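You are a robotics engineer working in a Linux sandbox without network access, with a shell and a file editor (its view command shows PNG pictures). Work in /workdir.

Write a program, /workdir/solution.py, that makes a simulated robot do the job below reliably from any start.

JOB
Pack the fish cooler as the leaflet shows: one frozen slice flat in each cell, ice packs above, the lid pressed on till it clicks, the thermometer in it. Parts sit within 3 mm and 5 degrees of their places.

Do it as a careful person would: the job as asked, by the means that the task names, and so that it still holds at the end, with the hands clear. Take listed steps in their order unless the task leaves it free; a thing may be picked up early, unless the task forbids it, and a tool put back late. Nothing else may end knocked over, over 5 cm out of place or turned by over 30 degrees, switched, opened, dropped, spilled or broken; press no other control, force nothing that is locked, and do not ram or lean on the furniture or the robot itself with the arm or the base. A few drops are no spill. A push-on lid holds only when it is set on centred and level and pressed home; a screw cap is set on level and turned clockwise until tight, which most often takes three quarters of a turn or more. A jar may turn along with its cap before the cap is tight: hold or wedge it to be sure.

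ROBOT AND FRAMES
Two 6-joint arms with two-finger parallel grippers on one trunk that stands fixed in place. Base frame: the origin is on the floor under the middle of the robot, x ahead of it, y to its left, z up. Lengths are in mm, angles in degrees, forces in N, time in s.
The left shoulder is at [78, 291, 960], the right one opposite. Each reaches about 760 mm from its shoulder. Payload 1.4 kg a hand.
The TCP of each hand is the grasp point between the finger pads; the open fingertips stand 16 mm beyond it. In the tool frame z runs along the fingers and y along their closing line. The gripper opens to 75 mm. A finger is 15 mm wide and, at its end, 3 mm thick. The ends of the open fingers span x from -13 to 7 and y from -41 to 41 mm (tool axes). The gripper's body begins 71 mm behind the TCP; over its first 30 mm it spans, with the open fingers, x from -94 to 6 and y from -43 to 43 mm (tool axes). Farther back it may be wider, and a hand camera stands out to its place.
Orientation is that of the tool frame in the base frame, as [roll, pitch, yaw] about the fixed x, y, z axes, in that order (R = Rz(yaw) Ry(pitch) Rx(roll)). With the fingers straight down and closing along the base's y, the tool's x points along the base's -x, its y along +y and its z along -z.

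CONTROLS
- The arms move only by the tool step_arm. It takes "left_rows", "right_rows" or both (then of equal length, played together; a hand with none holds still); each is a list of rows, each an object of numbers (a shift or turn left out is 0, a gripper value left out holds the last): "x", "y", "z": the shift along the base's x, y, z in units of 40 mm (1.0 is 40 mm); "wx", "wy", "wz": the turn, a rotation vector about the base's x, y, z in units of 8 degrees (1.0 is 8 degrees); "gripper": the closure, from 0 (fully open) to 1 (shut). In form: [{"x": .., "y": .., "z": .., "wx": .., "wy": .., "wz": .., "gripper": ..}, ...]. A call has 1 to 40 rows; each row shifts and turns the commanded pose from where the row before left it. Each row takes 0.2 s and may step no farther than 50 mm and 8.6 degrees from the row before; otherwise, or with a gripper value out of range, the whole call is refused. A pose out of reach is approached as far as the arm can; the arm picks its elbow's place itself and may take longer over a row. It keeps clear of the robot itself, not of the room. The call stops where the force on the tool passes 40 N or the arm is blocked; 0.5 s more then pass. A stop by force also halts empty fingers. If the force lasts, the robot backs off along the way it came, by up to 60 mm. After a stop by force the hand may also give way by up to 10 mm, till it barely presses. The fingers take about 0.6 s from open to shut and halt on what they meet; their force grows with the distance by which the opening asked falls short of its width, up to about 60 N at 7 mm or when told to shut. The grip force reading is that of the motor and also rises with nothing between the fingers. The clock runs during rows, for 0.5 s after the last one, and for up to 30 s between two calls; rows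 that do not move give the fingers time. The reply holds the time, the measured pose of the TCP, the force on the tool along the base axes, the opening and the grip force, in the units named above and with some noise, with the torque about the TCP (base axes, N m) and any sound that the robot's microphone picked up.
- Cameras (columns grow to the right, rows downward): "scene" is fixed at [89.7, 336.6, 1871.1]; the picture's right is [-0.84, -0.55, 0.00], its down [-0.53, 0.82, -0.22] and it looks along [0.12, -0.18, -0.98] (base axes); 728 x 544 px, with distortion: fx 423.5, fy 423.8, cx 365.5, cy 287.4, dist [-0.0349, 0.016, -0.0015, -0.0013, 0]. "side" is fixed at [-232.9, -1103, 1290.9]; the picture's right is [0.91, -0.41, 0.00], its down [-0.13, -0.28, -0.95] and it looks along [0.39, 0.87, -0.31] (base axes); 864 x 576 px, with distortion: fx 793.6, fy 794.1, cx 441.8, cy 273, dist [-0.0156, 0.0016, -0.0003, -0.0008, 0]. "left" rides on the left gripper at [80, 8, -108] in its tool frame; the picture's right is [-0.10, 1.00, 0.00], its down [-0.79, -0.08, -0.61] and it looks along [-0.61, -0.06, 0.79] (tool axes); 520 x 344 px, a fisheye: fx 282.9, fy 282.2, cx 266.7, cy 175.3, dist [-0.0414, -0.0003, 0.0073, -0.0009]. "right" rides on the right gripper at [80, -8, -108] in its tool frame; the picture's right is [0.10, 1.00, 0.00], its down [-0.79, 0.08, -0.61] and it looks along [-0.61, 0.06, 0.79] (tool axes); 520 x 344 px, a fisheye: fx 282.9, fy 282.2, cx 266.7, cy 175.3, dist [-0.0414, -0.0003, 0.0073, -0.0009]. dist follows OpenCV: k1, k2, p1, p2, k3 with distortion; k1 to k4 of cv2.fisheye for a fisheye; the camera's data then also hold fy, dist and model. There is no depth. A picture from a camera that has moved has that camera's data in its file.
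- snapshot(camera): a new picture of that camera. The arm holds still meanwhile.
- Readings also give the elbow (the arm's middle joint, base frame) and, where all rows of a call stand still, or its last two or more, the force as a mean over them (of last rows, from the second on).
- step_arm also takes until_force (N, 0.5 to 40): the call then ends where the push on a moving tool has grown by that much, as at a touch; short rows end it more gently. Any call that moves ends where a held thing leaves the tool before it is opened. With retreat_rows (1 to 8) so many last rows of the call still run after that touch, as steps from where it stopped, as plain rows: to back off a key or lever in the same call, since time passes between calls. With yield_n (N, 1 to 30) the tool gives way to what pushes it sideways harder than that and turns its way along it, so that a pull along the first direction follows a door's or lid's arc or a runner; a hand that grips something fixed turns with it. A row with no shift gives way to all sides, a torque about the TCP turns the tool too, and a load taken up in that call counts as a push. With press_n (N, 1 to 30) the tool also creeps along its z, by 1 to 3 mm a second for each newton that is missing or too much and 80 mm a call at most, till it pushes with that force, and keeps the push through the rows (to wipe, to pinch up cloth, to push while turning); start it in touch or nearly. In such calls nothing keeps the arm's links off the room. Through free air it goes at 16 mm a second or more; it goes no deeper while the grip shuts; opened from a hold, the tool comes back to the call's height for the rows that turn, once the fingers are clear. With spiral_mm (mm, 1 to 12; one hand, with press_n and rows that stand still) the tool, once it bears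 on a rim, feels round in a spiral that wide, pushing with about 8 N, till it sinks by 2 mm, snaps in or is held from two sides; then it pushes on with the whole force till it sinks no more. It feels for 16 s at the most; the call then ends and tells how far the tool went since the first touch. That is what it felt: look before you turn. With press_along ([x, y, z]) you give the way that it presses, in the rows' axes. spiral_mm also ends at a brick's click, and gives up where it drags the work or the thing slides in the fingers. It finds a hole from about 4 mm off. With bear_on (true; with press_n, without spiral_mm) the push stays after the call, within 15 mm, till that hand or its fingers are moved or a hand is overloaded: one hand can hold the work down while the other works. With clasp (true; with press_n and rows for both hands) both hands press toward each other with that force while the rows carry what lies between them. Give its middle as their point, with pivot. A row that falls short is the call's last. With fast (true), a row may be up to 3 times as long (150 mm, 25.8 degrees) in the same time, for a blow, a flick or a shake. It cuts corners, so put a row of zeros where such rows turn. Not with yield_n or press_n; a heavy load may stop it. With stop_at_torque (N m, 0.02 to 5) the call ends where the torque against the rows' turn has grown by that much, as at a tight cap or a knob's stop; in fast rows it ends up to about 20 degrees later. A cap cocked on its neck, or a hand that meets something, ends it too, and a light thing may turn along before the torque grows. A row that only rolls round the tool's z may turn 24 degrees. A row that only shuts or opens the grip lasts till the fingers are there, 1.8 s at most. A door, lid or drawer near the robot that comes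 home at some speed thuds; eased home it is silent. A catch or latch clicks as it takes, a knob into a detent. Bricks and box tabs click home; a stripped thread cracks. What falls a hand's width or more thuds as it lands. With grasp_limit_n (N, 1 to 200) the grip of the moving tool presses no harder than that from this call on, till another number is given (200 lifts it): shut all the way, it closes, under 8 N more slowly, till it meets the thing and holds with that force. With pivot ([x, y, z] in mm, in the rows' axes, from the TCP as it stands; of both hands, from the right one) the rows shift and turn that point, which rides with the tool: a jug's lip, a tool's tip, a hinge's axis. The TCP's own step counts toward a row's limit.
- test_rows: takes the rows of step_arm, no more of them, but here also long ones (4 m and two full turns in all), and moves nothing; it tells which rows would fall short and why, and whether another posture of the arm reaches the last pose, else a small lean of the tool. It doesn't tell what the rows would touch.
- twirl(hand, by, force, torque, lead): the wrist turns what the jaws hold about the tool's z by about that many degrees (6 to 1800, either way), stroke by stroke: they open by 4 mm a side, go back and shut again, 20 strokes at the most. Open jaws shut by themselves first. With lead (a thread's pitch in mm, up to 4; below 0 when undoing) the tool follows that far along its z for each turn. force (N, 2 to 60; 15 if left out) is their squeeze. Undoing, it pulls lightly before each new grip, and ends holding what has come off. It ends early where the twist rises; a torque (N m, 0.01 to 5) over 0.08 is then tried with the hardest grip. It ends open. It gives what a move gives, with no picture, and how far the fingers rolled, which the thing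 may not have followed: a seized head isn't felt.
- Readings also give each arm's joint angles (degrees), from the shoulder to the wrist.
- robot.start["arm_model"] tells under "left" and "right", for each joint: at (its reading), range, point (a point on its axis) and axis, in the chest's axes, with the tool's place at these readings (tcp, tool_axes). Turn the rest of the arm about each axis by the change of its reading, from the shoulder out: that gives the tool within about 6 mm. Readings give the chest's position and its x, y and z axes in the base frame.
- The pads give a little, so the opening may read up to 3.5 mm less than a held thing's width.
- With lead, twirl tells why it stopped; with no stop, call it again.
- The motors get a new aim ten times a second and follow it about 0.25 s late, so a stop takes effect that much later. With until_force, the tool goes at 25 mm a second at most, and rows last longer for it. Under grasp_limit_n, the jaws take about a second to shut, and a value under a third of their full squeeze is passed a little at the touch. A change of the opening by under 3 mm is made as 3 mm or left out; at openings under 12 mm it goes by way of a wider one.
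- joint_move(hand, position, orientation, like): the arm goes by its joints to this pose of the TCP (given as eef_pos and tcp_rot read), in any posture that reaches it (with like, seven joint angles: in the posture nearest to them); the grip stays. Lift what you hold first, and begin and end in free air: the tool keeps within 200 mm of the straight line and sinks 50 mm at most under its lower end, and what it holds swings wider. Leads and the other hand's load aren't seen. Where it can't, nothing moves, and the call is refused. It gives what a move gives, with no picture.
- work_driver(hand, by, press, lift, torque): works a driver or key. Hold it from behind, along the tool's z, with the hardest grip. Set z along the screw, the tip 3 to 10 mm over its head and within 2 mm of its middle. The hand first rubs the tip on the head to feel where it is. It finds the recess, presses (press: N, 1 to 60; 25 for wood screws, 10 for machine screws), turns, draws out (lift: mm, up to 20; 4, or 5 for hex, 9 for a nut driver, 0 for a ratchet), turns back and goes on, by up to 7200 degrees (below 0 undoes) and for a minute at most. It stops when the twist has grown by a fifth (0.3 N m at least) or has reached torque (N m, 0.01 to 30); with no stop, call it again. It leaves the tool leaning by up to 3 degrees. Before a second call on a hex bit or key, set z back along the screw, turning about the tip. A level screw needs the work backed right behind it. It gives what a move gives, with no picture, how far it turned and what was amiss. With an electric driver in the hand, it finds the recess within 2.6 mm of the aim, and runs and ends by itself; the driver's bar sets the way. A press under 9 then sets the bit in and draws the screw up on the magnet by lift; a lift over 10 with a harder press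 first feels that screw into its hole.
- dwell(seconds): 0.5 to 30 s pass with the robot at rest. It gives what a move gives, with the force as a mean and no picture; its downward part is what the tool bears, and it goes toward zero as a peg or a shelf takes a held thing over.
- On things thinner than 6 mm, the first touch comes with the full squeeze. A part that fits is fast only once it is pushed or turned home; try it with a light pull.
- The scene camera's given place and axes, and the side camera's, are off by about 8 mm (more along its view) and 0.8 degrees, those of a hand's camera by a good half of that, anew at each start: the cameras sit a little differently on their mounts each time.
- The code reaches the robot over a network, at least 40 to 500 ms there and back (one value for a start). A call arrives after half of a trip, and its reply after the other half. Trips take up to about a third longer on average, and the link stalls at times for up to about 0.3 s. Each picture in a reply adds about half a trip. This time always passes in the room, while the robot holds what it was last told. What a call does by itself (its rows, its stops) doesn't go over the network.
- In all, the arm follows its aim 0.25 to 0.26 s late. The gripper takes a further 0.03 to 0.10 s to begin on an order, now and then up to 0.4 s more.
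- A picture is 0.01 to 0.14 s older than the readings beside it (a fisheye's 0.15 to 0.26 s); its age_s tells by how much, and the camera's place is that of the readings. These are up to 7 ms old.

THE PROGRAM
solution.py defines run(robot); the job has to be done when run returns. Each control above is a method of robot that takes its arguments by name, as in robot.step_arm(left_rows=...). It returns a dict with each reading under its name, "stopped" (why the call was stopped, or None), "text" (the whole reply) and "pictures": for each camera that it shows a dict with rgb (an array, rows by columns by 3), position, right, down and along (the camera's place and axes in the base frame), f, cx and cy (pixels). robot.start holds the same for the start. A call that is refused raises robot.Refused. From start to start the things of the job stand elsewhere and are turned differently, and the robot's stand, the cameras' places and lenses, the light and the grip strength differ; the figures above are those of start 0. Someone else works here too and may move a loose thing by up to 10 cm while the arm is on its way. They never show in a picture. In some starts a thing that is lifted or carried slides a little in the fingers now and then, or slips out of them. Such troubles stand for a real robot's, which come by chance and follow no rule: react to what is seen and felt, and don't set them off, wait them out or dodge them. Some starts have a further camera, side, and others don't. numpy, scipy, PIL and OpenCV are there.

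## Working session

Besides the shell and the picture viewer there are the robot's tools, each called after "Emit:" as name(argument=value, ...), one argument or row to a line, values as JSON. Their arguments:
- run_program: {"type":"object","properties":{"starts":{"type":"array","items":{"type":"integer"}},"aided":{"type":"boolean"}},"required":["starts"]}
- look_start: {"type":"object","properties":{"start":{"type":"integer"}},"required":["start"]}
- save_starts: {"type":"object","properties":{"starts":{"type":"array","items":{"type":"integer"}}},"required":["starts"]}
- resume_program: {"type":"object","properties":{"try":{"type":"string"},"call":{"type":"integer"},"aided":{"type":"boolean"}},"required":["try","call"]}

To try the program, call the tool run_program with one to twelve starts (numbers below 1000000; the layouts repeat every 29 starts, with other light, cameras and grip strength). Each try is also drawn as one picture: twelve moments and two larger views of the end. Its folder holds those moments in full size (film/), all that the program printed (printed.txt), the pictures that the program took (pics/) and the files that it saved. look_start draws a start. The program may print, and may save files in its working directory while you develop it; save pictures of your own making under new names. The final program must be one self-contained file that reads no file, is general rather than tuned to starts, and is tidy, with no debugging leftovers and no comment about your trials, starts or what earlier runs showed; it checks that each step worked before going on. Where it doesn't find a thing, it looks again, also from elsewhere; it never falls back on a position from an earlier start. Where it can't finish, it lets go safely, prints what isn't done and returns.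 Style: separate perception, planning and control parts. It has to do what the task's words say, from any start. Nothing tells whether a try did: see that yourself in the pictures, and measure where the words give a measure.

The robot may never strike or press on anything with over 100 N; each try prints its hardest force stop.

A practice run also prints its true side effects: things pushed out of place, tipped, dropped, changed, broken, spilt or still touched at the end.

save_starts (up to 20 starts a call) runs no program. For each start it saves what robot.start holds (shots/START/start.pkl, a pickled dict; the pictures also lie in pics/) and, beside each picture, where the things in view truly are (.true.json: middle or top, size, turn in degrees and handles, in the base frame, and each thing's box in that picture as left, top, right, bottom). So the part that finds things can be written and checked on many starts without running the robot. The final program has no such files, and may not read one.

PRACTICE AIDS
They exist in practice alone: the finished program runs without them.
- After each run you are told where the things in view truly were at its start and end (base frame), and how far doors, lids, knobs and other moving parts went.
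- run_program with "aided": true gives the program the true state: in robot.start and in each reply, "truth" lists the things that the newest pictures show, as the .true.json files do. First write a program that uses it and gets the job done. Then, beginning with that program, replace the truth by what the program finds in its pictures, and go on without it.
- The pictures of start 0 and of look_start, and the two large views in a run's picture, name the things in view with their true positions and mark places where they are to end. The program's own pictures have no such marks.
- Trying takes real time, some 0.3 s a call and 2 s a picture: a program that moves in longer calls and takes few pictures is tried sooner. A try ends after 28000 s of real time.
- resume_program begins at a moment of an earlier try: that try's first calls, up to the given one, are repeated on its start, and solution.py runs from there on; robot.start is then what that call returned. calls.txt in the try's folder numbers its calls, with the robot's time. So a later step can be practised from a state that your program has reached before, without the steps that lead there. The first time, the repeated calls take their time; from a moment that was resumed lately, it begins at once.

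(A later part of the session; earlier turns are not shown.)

```bash
cd /workdir; cat dev/src/a_head.py; sed -n 1,330p dev/src/b_perc.py
```

```text
"""Packs the fish cooler: dividers, slices, ice packs, lid and thermometer, in the leaflet's order.

Lengths are in mm and angles in degrees. Poses are 4 x 4 matrices. A part's own frame has its origin
in the middle of its underside, x along its length and z up.

Perception  finds the parts by their coloured outlines and fits their poses to the pictures.
Planning    models the arms and chooses the hand, the grasp and the way for each part.
Control     moves the arms, and checks each pick and each placing by sight and by touch.
"""
import copy
import math
import re
from collections import Counter
from dataclasses import dataclass, replace

import cv2
import numpy as np
from scipy.linalg import block_diag
from scipy.ndimage import map_coordinates
from scipy.spatial.transform import Rotation

TABLE = 740.0
TRAY = 744.0
WORK_AREA = (150, 740, -460, 760)
PLATFORM_EDGE = (172.0, 875.0)      # x and z of the edge of the trunk that hides what lies near it


# ======================================================================================================
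# Geometry
# ======================================================================================================

def frame(rotation=None, position=(0, 0, 0)):
    pose = np.eye(4)
    if rotation is not None:
        pose[:3, :3] = rotation
    pose[:3, 3] = position
    return pose


def shift(x=0.0, y=0.0, z=0.0):
    return frame(None, (x, y, z))


def turn(axis, angle):
    i, j = {"x": (1, 2), "y": (2, 0), "z": (0, 1)}[axis]
    pose = np.eye(4)
    pose[i, i] = pose[j, j] = math.cos(math.radians(angle))
    pose[j, i] = math.sin(math.radians(angle))
    pose[i, j] = -pose[j, i]
    return pose


def level(x, y, z, yaw):
    return shift(x, y, z) @ turn("z", yaw)


def inverse(pose):
    return frame(pose[:3, :3].T, -pose[:3, :3].T @ pose[:3, 3])


def apply(pose, points):
    return np.asarray(points) @ pose[:3, :3].T + pose[:3, 3]


def twist(vector):
    """The pose for three shifts and a rotation vector."""
    return frame(cv2.Rodrigues(np.radians(np.asarray(vector[3:6], float)))[0], vector[:3])


def untwist(pose):
    return np.r_[pose[:3, 3], Rotation.from_matrix(pose[:3, :3]).as_rotvec(degrees=True)]


def gap(start, end):
    """Shift and turn from one pose to another, along the axes that both are given in."""
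    return untwist(frame(end[:3, :3] @ start[:3, :3].T, end[:3, 3] - start[:3, 3]))


def moved(pose, step):
    """The pose after a step as gap() gives it."""
    return frame(twist(step)[:3, :3] @ pose[:3, :3], pose[:3, 3] + step[:3])


def yaw_of(pose):
    return math.degrees(math.atan2(pose[1, 0], pose[0, 0]))


def lean_of(pose):
    return math.degrees(math.acos(min(1.0, pose[2, 2])))


def levelled(pose, z=None):
    return level(pose[0, 3], pose[1, 3], pose[2, 3] if z is None else z, yaw_of(pose))


def apart(one, other):
    """Distance between two poses as seen from above."""
    return float(np.hypot(*(one[:2, 3] - other[:2, 3])))


def unit(vectors):
    return vectors / np.maximum(np.linalg.norm(vectors, axis=-1, keepdims=True), 1e-9)


def norm(vector):
    return float(np.linalg.norm(vector))


# ======================================================================================================
# Perception
# ======================================================================================================

# Weights on red, green and blue that are high inside an outline of that colour and low around it.
COLOURS = {"blue": (-1, 0, 1), "liner": (1, 0, -1), "pink": (1, -2, 1), "cyan": (-1, 1, 0),
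           "yellow": (.5, .5, -1), "white": (.33, .33, .33), "dark": (-.33, -.33, -.33)}


@dataclass
class Outline:
    """Points on the edges of a shape. Of an upright side, the top or the foot bounds what is seen.

    A vital outline has to show for the shape to count as seen. Slack is how far the true edge may be off it.
    """
    colour: str
    top: np.ndarray
    foot: np.ndarray
    tangent: np.ndarray
    rounding: float = 0.0
    vital: bool = True
    slack: float = 0.0

    def normals(self):
        return np.cross(self.tangent, (0, 0, 1))

    def facing(self, eye):
        return ((eye - self.top) * self.normals()).sum(1) > 0

    def seen_from(self, eye):
        """The silhouette's points, and the directions that lead out of it."""
        core = np.where(self.facing(eye)[:, None], self.foot, self.top)
        outward = unit(np.cross(self.tangent, eye - core))
        return core + self.rounding * outward, outward

    def trusted(self, eye):
        return np.ones(len(self.top), bool)


class Ridge(Outline):
    """A top face that is told from its surroundings only where its own sides do not show beside it."""

    def trusted(self, eye):
        return ~self.facing(eye)


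class Seam(Outline):
    """The groove between two rounded walls; the nearer of them bounds what is seen."""

    def seen_from(self, eye):
        side = np.sign(((eye - self.top) * self.normals()).sum(1))[:, None]
        core = self.top + self.rounding * (side * self.normals() - (0, 0, 1))
        outward = unit(np.cross(self.tangent, eye - core))
        return core - side * self.rounding * outward, outward

    def trusted(self, eye):
        sight = eye - self.top
        return sight[:, 2] > -.36 * (sight * self.normals()).sum(1)


def prism(colour, places, normals, foot, top, rounding=0.0, **traits):
    places, normals = np.array(places, float), unit(np.array(normals, float))
    ones = np.ones(len(places))
    return Outline(colour, np.c_[places, ones * (top - rounding)], np.c_[places, ones * (foot + rounding)],
                   np.c_[-normals[:, 1], normals[:, 0], ones * 0], rounding, **traits)


def box(colour, length, width, foot, top, rounding=0.0, corner=2.0, at=0.0, step=4.0, **traits):
    half = np.array([length, width]) / 2 - rounding
    places, normals = [], []
    for axis in (0, 1):
        span = max(half[1 - axis] - corner, 0.5)
        for along in np.linspace(-span, span, max(4, int(2 * span / step))):
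            for sign in (-1, 1):
                places.append(np.roll([sign * half[axis], along], axis) + (at, 0))
                normals.append(np.roll([sign, 0], axis))
    return prism(colour, places, normals, foot, top, rounding, **traits)


def seam(colour, length, width, height, rounding):
    line = box(colour, length, width, height, height, corner=8)
    return Seam(colour, line.top, line.foot, line.tangent, rounding, slack=.2)


def oval(colour, length, width, height, count, **traits):
    angles = np.linspace(0, 2 * np.pi, count, endpoint=False)
    ring = np.c_[np.cos(angles), np.sin(angles)]
    return prism(colour, ring * (length / 2, width / 2), ring * (width, length), height, height, **traits)


def dark_flesh():
    """The two dark wedges that cross a slice."""
    corners = [np.array([(a * (y - 6) * .23, b * y), (a, -.23 * b)])
               for a in (-1, 1) for b in (-1, 1) for y in (13, 15, 17, 19, 21)]
    return prism("dark", *np.swapaxes(corners, 0, 1), 18.2, 18.2, vital=False)


def lid_outlines(height):
    """The two handles and the thermometer's hole, on a lid whose top face is at that height."""
    handles = [box("blue", 54.8, 14.6, height, height + 16.8, rounding=1.1, at=at, step=2.5) for at in (-56, 56)]
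    return handles + [oval("dark", 6, 6, height, 12, vital=False)]


def finger_outline(opening):
    """The fingers as the hand's camera sees them, in the tool frame."""
    heights = np.array([13, 5, -5, -15, -25, -35, -45.])
    outer = np.c_[5.8 + (16 - heights) / 130, [2.8, 4.2, 5.9, 7.8, 11.9, 16, 20.1], heights]
    heights = np.array([15, 5, -5, -15, -25, -35.])
    inner = np.c_[[-.6, -14.6, -23.4, -31.1, -39.1, -47.1], 1.9 * (16 - heights) / 50, heights]
    tip = np.array([[3.7, .5, 16], [3.7, 1.5, 16]])
    points, tangents = [], []
    for side in (1, -1):
        for chain, sense in ((outer, 1), (inner, -1), (tip, 1)):
            chain = (chain + (0, opening / 2, 0)) * (1, side, 1)
            for a, b in zip(chain, chain[1:]):
                points += [a + share * (b - a) for share in (.125, .375, .625, .875)]
                tangents += [unit(b - a) * -sense * side] * 4
    return Outline("dark", np.array(points), np.array(points), np.array(tangents))


@dataclass(eq=False)
class Kind:
    name: str
    size: tuple
    outlines: list
    count: int = 1
    rests_on: float = TRAY

    def corners(self, grow=0.0):
        x, y, z = self.size[0] / 2 + grow, self.size[1] / 2 + grow, self.size[2]
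        return np.array([(a, b, c) for c in (0, z) for a, b in ((-x, -y), (x, -y), (x, y), (-x, y))])


BASE = Kind("base", (252, 174, 62), [seam("liner", 239.8, 161, 61.4, 1.5)], rests_on=TABLE)
LONG = Kind("long divider", (226, 3, 24), [box("yellow", 225.4, 2.9, 23.5, 23.5)])
CROSS = Kind("cross divider", (148, 3, 42), [box("yellow", 147.7, 3.1, 41.5, 41.5)], count=2)
SLICE = Kind("slice", (62, 50, 18), [oval("pink", 59.4, 48, 17.5, 48, slack=.7), dark_flesh(),
                                     oval("white", 4.9, 4.9, 18.2, 16, vital=False)], count=6)
ICE = Kind("ice pack", (148, 56, 20), [box("cyan", 146.2, 55.5, .9, 19.9, rounding=3.9)], count=3)
LID = Kind("lid", (252, 174, 36), lid_outlines(18))
CLOSED = Kind("closed cooler", (252, 174, 94), lid_outlines(75.8), rests_on=TABLE)
THERMOMETER = Kind("thermometer", (36, 36, 28), [oval("white", 32.6, 32.6, 27.8, 32, slack=.5),
                                                 oval("dark", 3.5, 3.5, 27.7, 24, vital=False)], rests_on=747.0)
KINDS = (BASE, LID, LONG, CROSS, ICE, SLICE, THERMOMETER)


class View:
    """A picture with its lens and the pose that it was taken from."""

    def __init__(self, picture, pose=None):
        self.rgb = picture["rgb"].astype(np.float32)
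        self.focal = np.array([picture["f"], picture.get("fy", picture["f"])])
        self.centre = np.array([picture["cx"], picture["cy"]])
        self.dist = np.r_[picture.get("dist", []), np.zeros(5)]
        self.fisheye = picture.get("model") == "fisheye"
        self.pose = stated_pose(picture) if pose is None else pose
        self.clear = np.zeros(self.rgb.shape[:2], np.uint8)
        self.clear[3:-3, 3:-3] = 1
        self._channels = {}

    def project(self, points):
        """Pixels for points in the camera's own frame."""
        k = self.dist
        if self.fisheye:
            radius = np.hypot(points[..., 0], points[..., 1]) + 1e-9
            angle = np.minimum(np.arctan2(radius, points[..., 2]), 1.5)
            a2 = angle * angle
            bent = angle * (1 + a2 * (k[0] + a2 * (k[1] + a2 * (k[2] + a2 * k[3]))))
            return points[..., :2] * (bent / radius)[..., None] * self.focal + self.centre
        depth = np.maximum(points[..., 2], 1.0)
        x, y = np.clip(points[..., 0] / depth, -2, 2), np.clip(points[..., 1] / depth, -2, 2)
        r2 = x * x + y * y
        gain = 1 + r2 * (k[0] + r2 * (k[1] + r2 * k[4]))
        return np.stack([x * gain + 2 * k[2] * x * y + k[3] * (r2 + 2 * x * x),
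                         y * gain + k[2] * (r2 + 2 * y * y) + 2 * k[3] * x * y], -1) * self.focal + self.centre

    def pixels(self, points):
        return self.project(apply(inverse(self.pose), points))

    def cover(self, corners, margin=3):
        """Rules out what lies behind the convex body with these corners, given in the camera's frame."""
        corners = np.asarray(corners, float)
        shares = np.linspace(0, 1, 5)[:, None, None, None]
        cloud = (corners[None, :, None] * shares + corners[None, None] * (1 - shares)).reshape(-1, 3)
        hull = cv2.convexHull(np.round(self.project(cloud)).astype(np.int32))
        cv2.fillConvexPoly(self.clear, hull, 0)
        cv2.polylines(self.clear, [hull], True, 0, 2 * margin + 1)

    def cover_hand(self, mount, opening):
        finger = np.array([(6, 0, 16), (6, 3, 16), (-3, 0, 16), (7, 8, -15), (7.5, 24, -52), (-24, 0, -5),
                           (-60, 0, -50), (7.5, 0, -60), (0, 24, -70)]) + (0, opening / 2, 0)
        body = [(x, y, z) for x in (-94, 8) for y in (-55, 55) for z in (-62, -100)]
        for corners in (finger, finger * (1, -1, 1), body):
            self.cover(apply(inverse(mount), corners), 2)

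    def cover_trunk(self):
        x, z = PLATFORM_EDGE
        if self.pose[2, 3] > z:
            corners = np.array([(x, -425, z), (x, 425, z), (-150, 425, z), (-150, -425, z)])
            rim = np.vstack([np.linspace(a, b, 120) for a, b in zip(corners, np.roll(corners, -1, 0))])
            cv2.fillPoly(self.clear, [np.round(self.pixels(rim)).astype(np.int32)], 0)

    def share_shown(self, points):
        """The share of some points that neither the hand nor the trunk hides."""
        (x, z), eye = PLATFORM_EDGE, self.pose[:3, 3]
        over_edge = (eye[0] >= x) | ((points[:, 0] - eye[0]) * (eye[2] - z) > (x - eye[0]) * (eye[2] - points[:, 2]))
        return float(np.mean(over_edge & self.is_clear(self.pixels(points))))

    def confined(self, points):
        """This view, with only what shows through the opening that these points go round."""
        view = copy.copy(self)
        hull = cv2.convexHull(np.round(self.pixels(points)).astype(np.int32))
        view.clear = self.clear * cv2.fillConvexPoly(np.zeros_like(self.clear), hull, 1)
        return view

    def sample(self, image, pixels, order=1):
        return map_coordinates(image, [pixels[..., 1], pixels[..., 0]], order=order, cval=0)

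    def is_clear(self, pixels):
        return self.sample(self.clear, pixels, 0) > 0

    def channel(self, colour):
        if colour not in self._channels:
            self._channels[colour] = self.rgb @ np.array(COLOURS[colour], np.float32)
        return self._channels[colour]

    def likeness(self, colour):
        """How much each pixel looks like that colour, whatever the light on it."""
        logs = np.log(self.rgb + 8)
        red, blue = logs[..., 0] - logs[..., 1], logs[..., 2] - logs[..., 1]
        if colour == "white":
            return logs.min(2) / 0.8
        if colour == "pink":
            return np.clip((red + .7 * blue - .05) / .1, 0, 1) * np.clip((blue + .2) / .1, 0, 1)
        if colour == "yellow":
            return np.clip((-blue - red - .1) / .3, 0, 1)
        if colour == "cyan":
            return np.clip((-red - .7 * blue - .08) / .15, 0, 1) * np.clip((.4 - blue) / .15, 0, 1)
        if colour == "liner":
            return -np.clip((blue - red) / .3, 0, 2)
        return np.clip((blue - red - .2) / .4, 0, 1) * np.clip((blue + .6 * red + .06) / .12, 0, 1)


def stated_pose(picture):
    axes = np.array([picture["right"], picture["down"], picture["along"]]).T
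    return frame(Rotation.from_matrix(axes).as_matrix(), picture["position"])


def detect(view, kind, area, cell, floor, most=8):
    """Likely level poses of a kind of part on that floor, best first, by matching its outline in plan."""
    outlines = [outline for outline in kind.outlines if outline.vital]
    places = np.vstack([outline.top[:, :2] + outline.rounding * outline.normals()[:, :2] for outline in outlines])
    normals = np.vstack([outline.normals() for outline in outlines])
    chosen = np.random.default_rng(0).permutation(len(places))[:64]
    places, bearings = places[chosen], np.degrees(np.arctan2(normals[chosen, 1], normals[chosen, 0]))
    pad = int(np.linalg.norm(places, axis=1).max() / cell) + 2
    x, y = np.meshgrid(np.arange(area[0] - pad * cell, area[1] + pad * cell, cell),
                       np.arange(area[2] - pad * cell, area[3] + pad * cell, cell), indexing="ij")
    likeness = view.likeness(outlines[0].colour)
    planes = []
    for height in (outlines[0].top[0, 2], outlines[0].foot[0, 2]):
        pixels = view.pixels(np.stack([x, y, np.full_like(x, floor + height)], -1))
        plan = cv2.GaussianBlur(view.sample(likeness, pixels).astype(np.float32), (0, 0), 0.9)
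        slope = np.stack(np.gradient(plan), -1)
        clear = cv2.erode(view.is_clear(pixels).astype(np.uint8), np.ones((3, 3))) > 0
        planes.append((unit(slope), np.clip(np.linalg.norm(slope, axis=-1) / .07 - .25, 0, 1), clear))
    responses = []
    for bearing in np.radians(np.arange(0, 360, 10)):
        normal = np.array([math.cos(bearing), math.sin(bearing)], np.float32)
        edges = []
        for direction, strength, clear in planes:
            agreement = np.clip(direction @ -normal, 0, 1) ** 2
            edge = strength * agreement * agreement * agreement
            edges.append(np.where(clear, np.maximum(edge, .7 * cv2.dilate(edge, np.ones((3, 3)))), np.float32(.35)))
        facing = (view.pose[0, 3] - x) * normal[0] + (view.pose[1, 3] - y) * normal[1] > 0
        responses.append(np.where(facing, edges[1], edges[0]))
    rows, columns = x.shape[0] - 2 * pad, x.shape[1] - 2 * pad
    best, best_yaw = np.zeros((rows, columns), np.float32), np.zeros((rows, columns))
    for yaw in np.arange(0, 180, 2 if kind.size[0] > 100 else 10):
        offsets = np.round(places @ turn("z", yaw)[:2, :2].T / cell).astype(int) + pad
        score = np.zeros((rows, columns), np.float32)
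        for (i, j), bearing in zip(offsets, np.round((bearings + yaw) / 10).astype(int) % 36):
            score += responses[bearing][i:i + rows, j:j + columns]
        best_yaw[score > best] = yaw
        best = np.maximum(best, score)
    best /= len(places)
    found = []
    while len(found) < most and best.max() > 0.5:
        i, j = np.unravel_index(best.argmax(), best.shape)
        found.append((float(best[i, j]), level(x[i + pad, j + pad], y[i + pad, j + pad], floor, best_yaw[i, j])))
        footprint = (apply(found[-1][1], kind.corners(15)[:4])[:, :2] - (area[0], area[2])) / cell
        cv2.fillConvexPoly(best, np.round(footprint[:, ::-1]).astype(np.int32), 0)
    return found


def trace(view, outline, pose, radius):
    """Looks across an outline, posed in the camera's frame, for the picture's edges.

    Returns the outline's points, the edge pixels, their normals, which points are in view and which found one.
    """
    points, outward = outline.seen_from(inverse(pose)[:3, 3])
    pixels = view.project(apply(pose, points))
    along = unit(view.project(apply(pose, points + outline.tangent * .2)) - pixels)
    across = np.c_[-along[:, 1], along[:, 0]]
    across *= np.sign(((view.project(apply(pose, points + outward * .2)) - pixels) * across).sum(1))[:, None]
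    steps = np.arange(-math.ceil(radius) - 1.5, math.ceil(radius) + 1.6, 0.5)
    line = pixels[:, None] + steps[None, :, None] * across[:, None]
    profile = sum(view.sample(view.channel(outline.colour), line + side * along[:, None]) for side in (-1, 0, 1)) / 3
    light = view.sample(view.channel("white"), line)
    clear = view.is_clear(line)
    fall = (profile[:, :-4] - profile[:, 4:]) * (clear[:, :-4] & clear[:, 4:])
    contrast = fall / (np.maximum(light[:, :-4], light[:, 4:]) + 30)
    steps = steps[2:-2]
    peak = (fall[:, 1:-1] >= fall[:, :-2]) & (fall[:, 1:-1] > fall[:, 2:]) & (contrast[:, 1:-1] > 0.05)
    merit = peak * fall[:, 1:-1] * np.exp(-.5 * (steps[1:-1] / radius) ** 2)
    rows, at = np.arange(len(points)), merit.argmax(1) + 1
    before, here, after = fall[rows, at - 1], fall[rows, at], fall[rows, at + 1]
    offset = steps[at] + .25 * (before - after) / np.minimum(before - 2 * here + after, -1e-6)
    middle = len(steps) // 2 + 2
    in_view = clear[:, middle - 3] & clear[:, middle + 3] & outline.trusted(inverse(pose)[:3, 3])
    return points, pixels + offset[:, None] * across, across, in_view, in_view & (merit.max(1) > 0)


@dataclass
class Fit:
    values: np.ndarray
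    covariance: np.ndarray
    surprise: float
    matched: np.ndarray
    in_view: np.ndarray
```

```bash
cd /workdir; sed -n 330,600p dev/src/b_perc.py; cat dev/src/c_kin.py
```

```text
    in_view: np.ndarray
    total: np.ndarray
    score: np.ndarray

    def holds(self, index=0, least_seen=0.3, least_matched=0.65):
        """Whether enough of that shape is in view, and most of what is in view lies on edges."""
        return (self.in_view[index] >= least_seen * self.total[index]
                and self.matched[index] >= least_matched * self.in_view[index])


def fit(view, shapes, poses_for, mean, covariance, radius, start=None):
    """Fits values with a Gaussian prior so that the shapes, posed by poses_for(values), lie on the edges."""
    nudge, count = 1e-3, len(mean)
    values = np.array(mean if start is None else start, float)
    prior = np.linalg.inv(covariance)
    origins = [inverse(pose) for pose in poses_for(values)]
    rates = np.zeros((len(shapes), 6, count))
    for j in range(count):
        for i, pose in enumerate(poses_for(values + nudge * np.eye(count)[j])):
            change = origins[i] @ pose
            rates[i, :, j] = np.r_[change[:3, 3], change[2, 1], change[0, 2], change[1, 0]] / nudge
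    stages = 2 + int(2 * math.log2(radius / 1.5))
    for reach in list(np.geomspace(radius, 2, stages)) + [2]:
        traces = [[trace(view, outline, pose, reach) for outline in shape]
                  for shape, pose in zip(shapes, poses_for(values))]
        for scale in (reach / 1.5, reach / 2.5, reach / 4):
            information, pull = prior.copy(), prior @ (mean - values)
            tally = np.zeros((len(shapes), 4))
            for i, pose in enumerate(poses_for(values)):
                for outline, (points, edges, across, in_view, found) in zip(shapes[i], traces[i]):
                    seen = apply(pose, points)
                    pixels = view.project(seen)
                    miss = ((edges - pixels) * across).sum(1)
                    slope = ((view.project(seen[None] + .01 * pose[:3, :3].T[:, None]) - pixels) * across).sum(2).T / .01
                    jacobian = np.c_[slope, np.cross(points, slope)] @ rates[i]
                    per_mm = np.linalg.norm(slope, axis=1)
                    width = np.hypot(scale, outline.slack * per_mm)
                    weight = found / (1 + (miss / width) ** 2) ** 2 / (1.4 * width) ** 2
                    information += jacobian.T @ (weight[:, None] * jacobian)
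                    pull += jacobian.T @ (weight * miss)
                    matched = (found & (abs(miss) < .6 + (.4 + outline.slack) * per_mm)).sum()
                    tally[i] += np.r_[np.array([matched, in_view.sum(), len(points)]) * outline.vital, matched]
            values = values + np.linalg.solve(information, pull)
    surprise = math.sqrt((values - mean) @ prior @ (values - mean))
    return Fit(values, np.linalg.inv(information), surprise, *tally.T)


def fit_part(view, kind, guess, spread, radius, axes=np.eye(4)):
    """The pose of one part near a guess, and the fit. The spread is along and about axes set in the part."""
    def fit_near(pose):
        near = inverse(view.pose) @ pose @ axes
        result = fit(view, [kind.outlines], lambda values: [near @ twist(values) @ inverse(axes)], np.zeros(6),
                     np.diag(np.square(spread)), radius)
        return pose @ axes @ twist(result.values) @ inverse(axes), result

    pose, result = fit_near(guess)
    if kind is THERMOMETER and view.fisheye:
        return along_needle(view, pose), result
    slide = ends_offset(view, kind, pose) if kind in (LONG, CROSS) and view.fisheye else 0
    return fit_near(pose @ shift(slide)) if abs(slide) > .5 else (pose, result)


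def ends_offset(view, kind, pose):
    """How far along its length a divider has to go for its ends to lie where the yellow ends."""
    length, _, height = kind.size
    slides, eye = np.arange(-24, 24.1, .25), (inverse(pose) @ view.pose)[0, 3]
    yellow, response = np.maximum(view.channel("yellow"), 0), 0
    for sign in (-1, 1):
        for z in (height - .5, .5) if sign * eye > length / 2 + 8 else (height - .5,):
            inner, outer = (view.pixels(apply(pose, np.outer(slides + sign * (length / 2 + beyond), (1, 0, 0))
                                              + (0, 0, z))) for beyond in (-1.4, .8))
            fall = view.sample(yellow, inner) - view.sample(yellow, outer)
            response = response + fall * view.is_clear(inner) * view.is_clear(outer) * np.exp(-(slides / 30) ** 2)
    return slides[response.argmax()] if response.max() > 20 else 0


def refit(view, kind, guess, spread, radius, **demands):
    """The pose of a part near a guess, or None where the picture does not bear it out."""
    pose, result = fit_part(view, kind, guess, spread, radius)
    return pose if result.holds(**demands) and result.surprise < 7 else None


def along_needle(view, pose):
    """The thermometer's pose, turned so that its x runs along the needle."""
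    angles = np.radians(np.arange(360))
    rays = np.c_[np.cos(angles), np.sin(angles), angles * 0][:, None] * np.linspace(4, 9.5, 12)[:, None] + (0, 0, 27.8)
    light = view.sample(view.channel("white"), view.pixels(apply(pose, rays))).mean(1)
    return pose @ turn("z", np.argmin(sum(np.roll(light, step) for step in range(-4, 5))))


def search(view, kind, near, span, floor, least_seen=0.3):
    """The poses, nearest first, at which a hand's camera shows such a part on that floor around a place."""
    x, y = near[:2, 3]
    poses = []
    for _, pose in detect(view, kind, (x - span, x + span, y - span, y + span), 2, floor, kind.count + 2):
        spread = (4, 4, 2, .4, .4, 25 if kind is SLICE else .1 if kind is THERMOMETER else 3)
        poses.append(refit(view, kind, aligned(pose, near), spread, 7, least_seen=least_seen))
    return sorted((pose for pose in poses if pose is not None), key=lambda pose: apart(pose, near))


def aligned(pose, like):
    """Of the two poses that a half turn makes alike, the one nearer to another."""
    return pose if pose[:3, 0] @ like[:3, 0] >= 0 else pose @ turn("z", 180)


def overlap(kind, pose, other_kind, other_pose, grow=0.0):
    """Whether the footprints of two parts meet."""
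    shapes = [apply(p, k.corners(g)[:4])[:, :2].astype(np.float32)
              for k, p, g in ((kind, pose, grow), (other_kind, other_pose, 0))]
    return cv2.intersectConvexConvex(*shapes)[0] > 0


@dataclass(eq=False)
class Part:
    kind: Kind
    pose: np.ndarray

    def marks(self):
        """Points on what the part is known by."""
        return apply(self.pose, np.vstack([outline.top for outline in self.kind.outlines if outline.vital]))

    def meets(self, other, grow=None):
        grow = -min(self.kind.size[1] / 2 - 1.5, 8) if grow is None else grow
        return overlap(self.kind, self.pose, other.kind, other.pose, grow)


def survey(views, known=(), kinds=KINDS):
    """The parts that the fixed camera's pictures show lying about, apart from those already known."""
    parts = list(known)
    for kind in kinds:
        candidates = []
        for view in views:
            for score, pose in detect(view, kind, WORK_AREA, 3, kind.rests_on, kind.count + 3):
                pose, result = fit_part(view, kind, pose, (3, 3, 3, .2, .2, 20 if kind is SLICE else 2), 3)
                if score > (.85 if kind in (LID, CLOSED, THERMOMETER) else .6) and result.holds(least_matched=.4):
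                    merit = score + .5 * result.matched[0] / result.total[0]
                    candidates.append((merit, Part(kind, levelled(pose, kind.rests_on))))
        for _, part in sorted(candidates, key=lambda candidate: -candidate[0]):
            if sum(other.kind is kind for other in parts) < kind.count and not any(map(part.meets, parts)):
                parts.append(part)
    return parts[len(known):]


def same_spot(kind, pose, other):
    """Whether two sightings must be of the same part, as two of them could not lie so."""
    return abs(pose[2, 3] - other[2, 3]) < .6 * kind.size[2] and Part(kind, pose).meets(Part(kind, other))


def locate(view, part, others, least_seen):
    """A part's pose where it was or, if it has been moved, nearby; None where it does not show."""
    kind = part.kind
    turned = 15 if kind is SLICE else .1 if kind is THERMOMETER else 2
    pose = refit(view, kind, part.pose, (4, 4, 1.5, .35, .35, turned), 8, least_seen=least_seen)
    if pose is not None:
        return pose
    return next((pose for pose in search(view, kind, part.pose, 130, part.pose[2, 3], least_seen)
                 if not any(same_spot(kind, pose, other.pose) for other in others)), None)


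def sharpen(view, part):
    """Refines a pose that was just seen, from nearer by, where less of the part may show."""
    turned = 4 if part.kind is SLICE else .1 if part.kind is THERMOMETER else .8
    radius = 22 if part.kind is BASE else 7
    pose = refit(view, part.kind, part.pose, (2.5, 2.5, 1.5, .3, .3, turned), radius, least_seen=.15)
    if pose is not None:
        part.pose = pose
    return pose is not None


def scour(view, kind, near):
    """The poses of such parts around a place, at whatever height they lie."""
    return [pose for floor in (kind.rests_on, 760, 776, 792, 806) for pose in search(view, kind, near, 150, floor, .5)]


def held_pose(view, kind, tool, guess):
    """The pose of a part in the fingers, also if it has slid there; None where it does not show."""
    def in_picture(pose):
        return view.pixels(apply(pose, kind.corners()))

    loose = 2 if kind is SLICE else .1 if kind is THERMOMETER else .6
    grip = levelled(inverse(guess) @ tool @ shift(z=12))
    pose, result = fit_part(view, kind, guess, (1.6, .4, 1.6, .5, 2, loose), 6, grip)
    if not result.holds(least_matched=.85, least_seen=0):
        slides = [shift(x) for x in (-14, -7, 0, 7, 14)] + [turn("y", pitch) for pitch in (-16, -8, 8, 16)]
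        slid, better = max((fit_part(view, kind, guess @ grip @ slide @ inverse(grip), (3, 1, 3, 1, 7, 3 * loose), 10, grip)
                            for slide in slides), key=lambda attempt: attempt[1].score[0] - attempt[1].surprise)
        if better.score[0] > 1.15 * result.score[0] + 3 and abs(in_picture(slid) - in_picture(pose)).max() > 4:
            pose, result = slid, better
    shows = result.score[0] > 40 or result.holds(least_seen=.15, least_matched=.45)
    return pose if shows and result.surprise < 7 else None


def seat_offset(view, kind, base, seat, guess):
    """A part's pose in the frame of its seat in the cooler; None where it does not show there."""
    if base.kind is BASE:
        view = view.confined(apply(base.pose, [(x, y, 62) for x in (-114, 114) for y in (-75, 75)]))
    turned = 6 if kind is SLICE else .1 if kind is THERMOMETER else 1.5
    seat = base.pose @ seat
    seated = replace(kind, outlines=[Ridge(**vars(kind.outlines[0]))]) if kind is ICE else kind
    pose = refit(view, seated, seat @ levelled(guess, 0), (2.5, 2.5, .4, .3, .3, turned), 9, least_seen=.3)
    if pose is None:
        found = [pose for rise in (0, 12) for pose in search(view, kind, seat, 24, seat[2, 3] + rise)]
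        pose = refit(view, kind, found[0] if found else seat @ guess, (3, 3, 6, 5, 5, turned), 12, least_seen=.3)
    return None if pose is None else inverse(seat) @ pose


def lies_flat(offset):
    return offset[2, 3] < 3.5 and lean_of(offset) < 4


def misfit(kind, offset):
    """How far a part is off its seat, as a share of the 3 mm and 5 degrees that are allowed."""
    turned = 0 if kind is THERMOMETER else abs(yaw_of(offset))
    return max(norm(offset[:2, 3]) / 3, turned / 5) if lies_flat(offset) else math.inf


# ======================================================================================================
# Planning
# ======================================================================================================

SIDES = {"left": 1, "right": -1}
DOWN = turn("y", 180)
UPPER_ARM, FOREARM, WRIST, HAND, TCP_OFFSET = 264.0, 252.2, 73.8, 166.6, 44.0
# Azimuth, shoulder, elbow bend, wrist pitch, wrist lean and roll, a little inside their stops.
JOINT_RANGE = np.array([(-140, 140), (-80, 110), (14, 156), (-70, 98), (-80, 80), (-113, 113)])


def forward(hand, q):
    return (shift(60, 300 * SIDES[hand], 960) @ turn("z", q[0]) @ shift(20) @ turn("y", q[1]) @ shift(z=UPPER_ARM)
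            @ turn("y", q[2]) @ shift(z=FOREARM) @ turn("y", q[3]) @ shift(z=WRIST)
            @ turn("x", q[4]) @ turn("z", q[5]) @ shift(TCP_OFFSET, 0, HAND))


def joints_for(hand, tool):
    """Joint angles for a tool pose; beyond the arm's reach the elbow comes out straight."""
    x, y, z = tool[:3, 3] - TCP_OFFSET * tool[:3, 0] - HAND * tool[:3, 2] - (60, 300 * SIDES[hand], 960)
    azimuth = math.atan2(y, x)
    axes = turn("z", -math.degrees(azimuth)) @ tool
    pitch = math.atan2(axes[0, 2], axes[2, 2]) % (2 * math.pi)
    out, up = math.hypot(x, y) - 20 - WRIST * math.sin(pitch), z - WRIST * math.cos(pitch)
    bend = math.acos(max(-1, min(1, (out ** 2 + up ** 2 - UPPER_ARM ** 2 - FOREARM ** 2) / (2 * UPPER_ARM * FOREARM))))
    shoulder = math.atan2(out, up) - math.atan2(FOREARM * math.sin(bend), UPPER_ARM + FOREARM * math.cos(bend))
    return np.degrees([azimuth, shoulder, bend, pitch - shoulder - bend,
                       -math.asin(max(-1, min(1, axes[1, 2]))), math.atan2(axes[1, 0], axes[1, 1])])


def weight_torques(q):
    """Torques (N m) that the arm's own weight puts on shoulder, elbow and wrist."""
    upper, fore, wrist = np.sin(np.radians(np.cumsum(q[1:4])))
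    at_wrist = wrist * (1.1 * WRIST + .7 * .3 * HAND)
    at_elbow = at_wrist + fore * FOREARM * 2.0
    return np.array([at_elbow + upper * UPPER_ARM * 3.15, at_elbow, at_wrist]) * 9.8e-3


class ArmModel:
    """Where a hand and its camera truly are, given the readings.

    Its values: six joint offsets, three joints' sag per N m, the camera's seat, and the hand's shift at a
    place in the middle of the arm's range.
    """
    SPREAD = np.array([1.5, 2.5, 2.5, 3, 2, 3.5, .08, .08, .15, 4, 4, 4, .45, .45, .45, 14, 14, 4])

    def __init__(self, hand, stated_mount):
        self.hand = hand
        self.stated_mount = stated_mount
        self._middle = shift(420, 300 * SIDES[hand], 800) @ DOWN
        self.values = np.r_[np.zeros(6), .14, .15, .3, np.zeros(9)]
        self.offset = self._offset(self.values)
        self.setbacks = Counter()

    def mount(self, values=None):
        return self.stated_mount @ twist((self.values if values is None else values)[9:15])

    @staticmethod
    def _deflection(q, values):
        return values[:6] + np.r_[0, values[6:9] * weight_torques(q), 0, 0]

    def _deflected(self, reading, values):
        q = joints_for(self.hand, reading)
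        return forward(self.hand, q + self._deflection(q, values))

    def _offset(self, values):
        return values[15:18] + self._middle[:3, 3] - self._deflected(self._middle, values)[:3, 3]

    def adopt(self, values):
        self.values, self.offset = values, self._offset(values)

    def true_pose(self, reading, values=None):
        if values is None:
            return shift(*self.offset) @ self._deflected(reading, self.values)
        return shift(*self._offset(values)) @ self._deflected(reading, values)

    def _joints(self, tool):
        true = joints_for(self.hand, shift(*-self.offset) @ tool)
        first = true - self._deflection(true, self.values)
        return true, true - self._deflection(first, self.values)

    def reading_for(self, tool):
        return forward(self.hand, self._joints(tool)[1])

    def room(self, tool):
        """Degrees left to the nearest joint stop at this pose, and mm left to the trunk."""
        true, read = self._joints(tool)
        leeway = min((read - JOINT_RANGE[:, 0]).min(), (JOINT_RANGE[:, 1] - read).min(), true[2] - JOINT_RANGE[2, 0])
        return leeway, trunk_clearance(forward(self.hand, read)) if leeway > 0 else 0.0


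# Balls (middle and radius, in the tool frame) that hold the camera, the gripper's body and the fingers.
HAND_BALLS = np.array([(80, 0, -112, 30), (-60, 0, -80, 70)] + [
    (x, side * y, z, radius) for side in (-1, 1)
    for x, y, z, radius in ((0, 40, 16, 17), (0, 50, -55, 18), (-20, 30, -40, 38), (-30, 60, -125, 34))], float)


def trunk_clearance(tool):
    """How far the hand keeps off the shoulders and off the platform that they stand on."""
    x, y, z = apply(tool, HAND_BALLS[:, :3]).T
    platform = np.linalg.norm(np.maximum([x - 165, abs(y) - 425, z - 850], 0), axis=0)
    return float(np.min(np.minimum(platform, np.hypot(x - 60, abs(y) - 300) - 72) - HAND_BALLS[:, 3]))


def nearest_allowed(hand, tool):
    """The pose, pushed off the trunk and brought within the joints' range."""
    for _ in range(6):
        tool = shift(max(0.0, 4 - trunk_clearance(tool))) @ tool
    return forward(hand, np.clip(joints_for(hand, tool), *JOINT_RANGE.T))


class Calibration:
    """Refines an arm's model, and the places of some landmarks, picture by picture."""
    JITTER = np.array([.5, .5, .5, .15, .15, .15])

    def __init__(self, model, landmarks):
        self.model, self.landmarks = model, landmarks
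        self.size = len(model.values)
        self.values = np.r_[model.values, np.zeros(3 * len(landmarks))]
        spreads = [(2.5, 2.5, 12 if part.kind is SLICE else 2) for part in landmarks]
        self.covariance = np.diag(np.r_[model.SPREAD, np.ravel(spreads)] ** 2)
        self.pictures = 0

    def landmark(self, index, values=None):
        x, y, yaw = (self.values if values is None else values)[self.size + 3 * index:][:3]
        return self.landmarks[index].pose @ level(x, y, 0, yaw)

    def _fit(self, view, shapes, poses_for, radius, tries, shifts=()):
        mean, covariance = np.r_[self.values, np.zeros(6)], block_diag(self.covariance, np.diag(self.JITTER ** 2))
        starts = [mean] + list(np.random.default_rng(0).multivariate_normal(mean, covariance, tries - 1))
        starts += [mean + np.r_[np.zeros(15), by, np.zeros(len(mean) - 17)] for by in shifts]
        fits = [fit(view, shapes, poses_for, mean, covariance, radius, start) for start in starts]
        return max(fits, key=lambda result: result.matched.sum())

    def _likely_shifts(self, view, target):
        """Shifts of the hand that would put one of the parts that the picture shows on the target."""
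        x, y = target.pose[:2, 3]
        found = detect(view, target.kind, (x - 75, x + 75, y - 75, y + 75), 3, target.pose[2, 3], 3)
        return [(x, y) - pose[:2, 3] for _, pose in found]

    def _keep(self, result):
        self.values, self.covariance = result.values[:-6], result.covariance[:-6, :-6]
        self.model.adopt(self.values[:self.size])

    def add_fingers(self, picture, opening):
        def poses_for(values):
            return [inverse(self.model.mount(values)) @ twist(values[-6:])]
        result = self._fit(View(picture), [[finger_outline(opening)]], poses_for, 12, 4)
        if result.holds(least_matched=.5) and result.surprise < 6:
            self._keep(result)

    def add(self, picture, opening, target):
        """Takes in a picture that the hand took of one of the landmarks; tells whether it could be used."""
        self.add_fingers(picture, opening)
        reading = stated_pose(picture) @ inverse(self.model.stated_mount)

        def camera(values):
            return self.model.true_pose(reading, values) @ twist(values[-6:]) @ self.model.mount(values)

        view = View(picture, camera(np.r_[self.values, np.zeros(6)]))
        view.cover_hand(self.model.mount(), opening)
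        chosen = [i for i, part in enumerate(self.landmarks)
                  if view.is_clear(view.pixels(apply(self.landmark(i), part.kind.outlines[0].top))).mean() > .3]
        shifts = self._likely_shifts(view, target) if self.pictures == 0 else ()
        for final in (False, True):
            if not chosen:
                return False

            def poses_for(values):
                seen_from = inverse(camera(values))
                return [seen_from @ self.landmark(i, values) for i in chosen]

            shapes = [self.landmarks[i].kind.outlines for i in chosen]
            result = self._fit(view, shapes, poses_for, 14, (16, 6, 6, 3)[min(self.pictures, 3)], shifts)
            sound = [i for n, i in enumerate(chosen) if result.holds(n, .25)]
            if final or sound == chosen:
                break
            chosen = sound
        if sound != chosen or result.matched.sum() < 70 or result.surprise > 9:
            return False
        self._keep(result)
        self.pictures += 1
        return True


def calibration_tour(hand, landmarks):
    """Landmarks to look at, each with a turn of the tool, such that every joint's deviation shows."""
    shoulder = shift(60, 300 * SIDES[hand])
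    base, lid, ice, slices = (sorted((part for part in landmarks if part.kind is kind),
                                     key=lambda part: apart(part.pose, shoulder)) for kind in (BASE, LID, ICE, SLICE))
    if hand == "left":
        tour = [(base, 0, 12), (base, 10, 32), (base, -60, 5), (base, 40, 0), (slices, 30, 15), (slices, 0, 30),
                (lid, -20, 15), (lid, 70, 0), (base, 95, 5), (base, 0, 5)]
    else:
        tour = [(ice[1:], 0, 15), (ice, 0, 32), (ice, 60, 5), (slices[1:], -60, 5), (slices[2:], 0, 0),
                (slices[::-1], -30, 20), (base, -40, 25), (base, 0, 30)]
    for targets, roll, tilt in tour:
        for target in targets[:1]:
            x, y = target.pose[:2, 3] - shoulder[:2, 3]
            yield target, tool_at(*target.pose[:2, 3], 860, math.degrees(math.atan2(y, x)) + roll, tilt)
```

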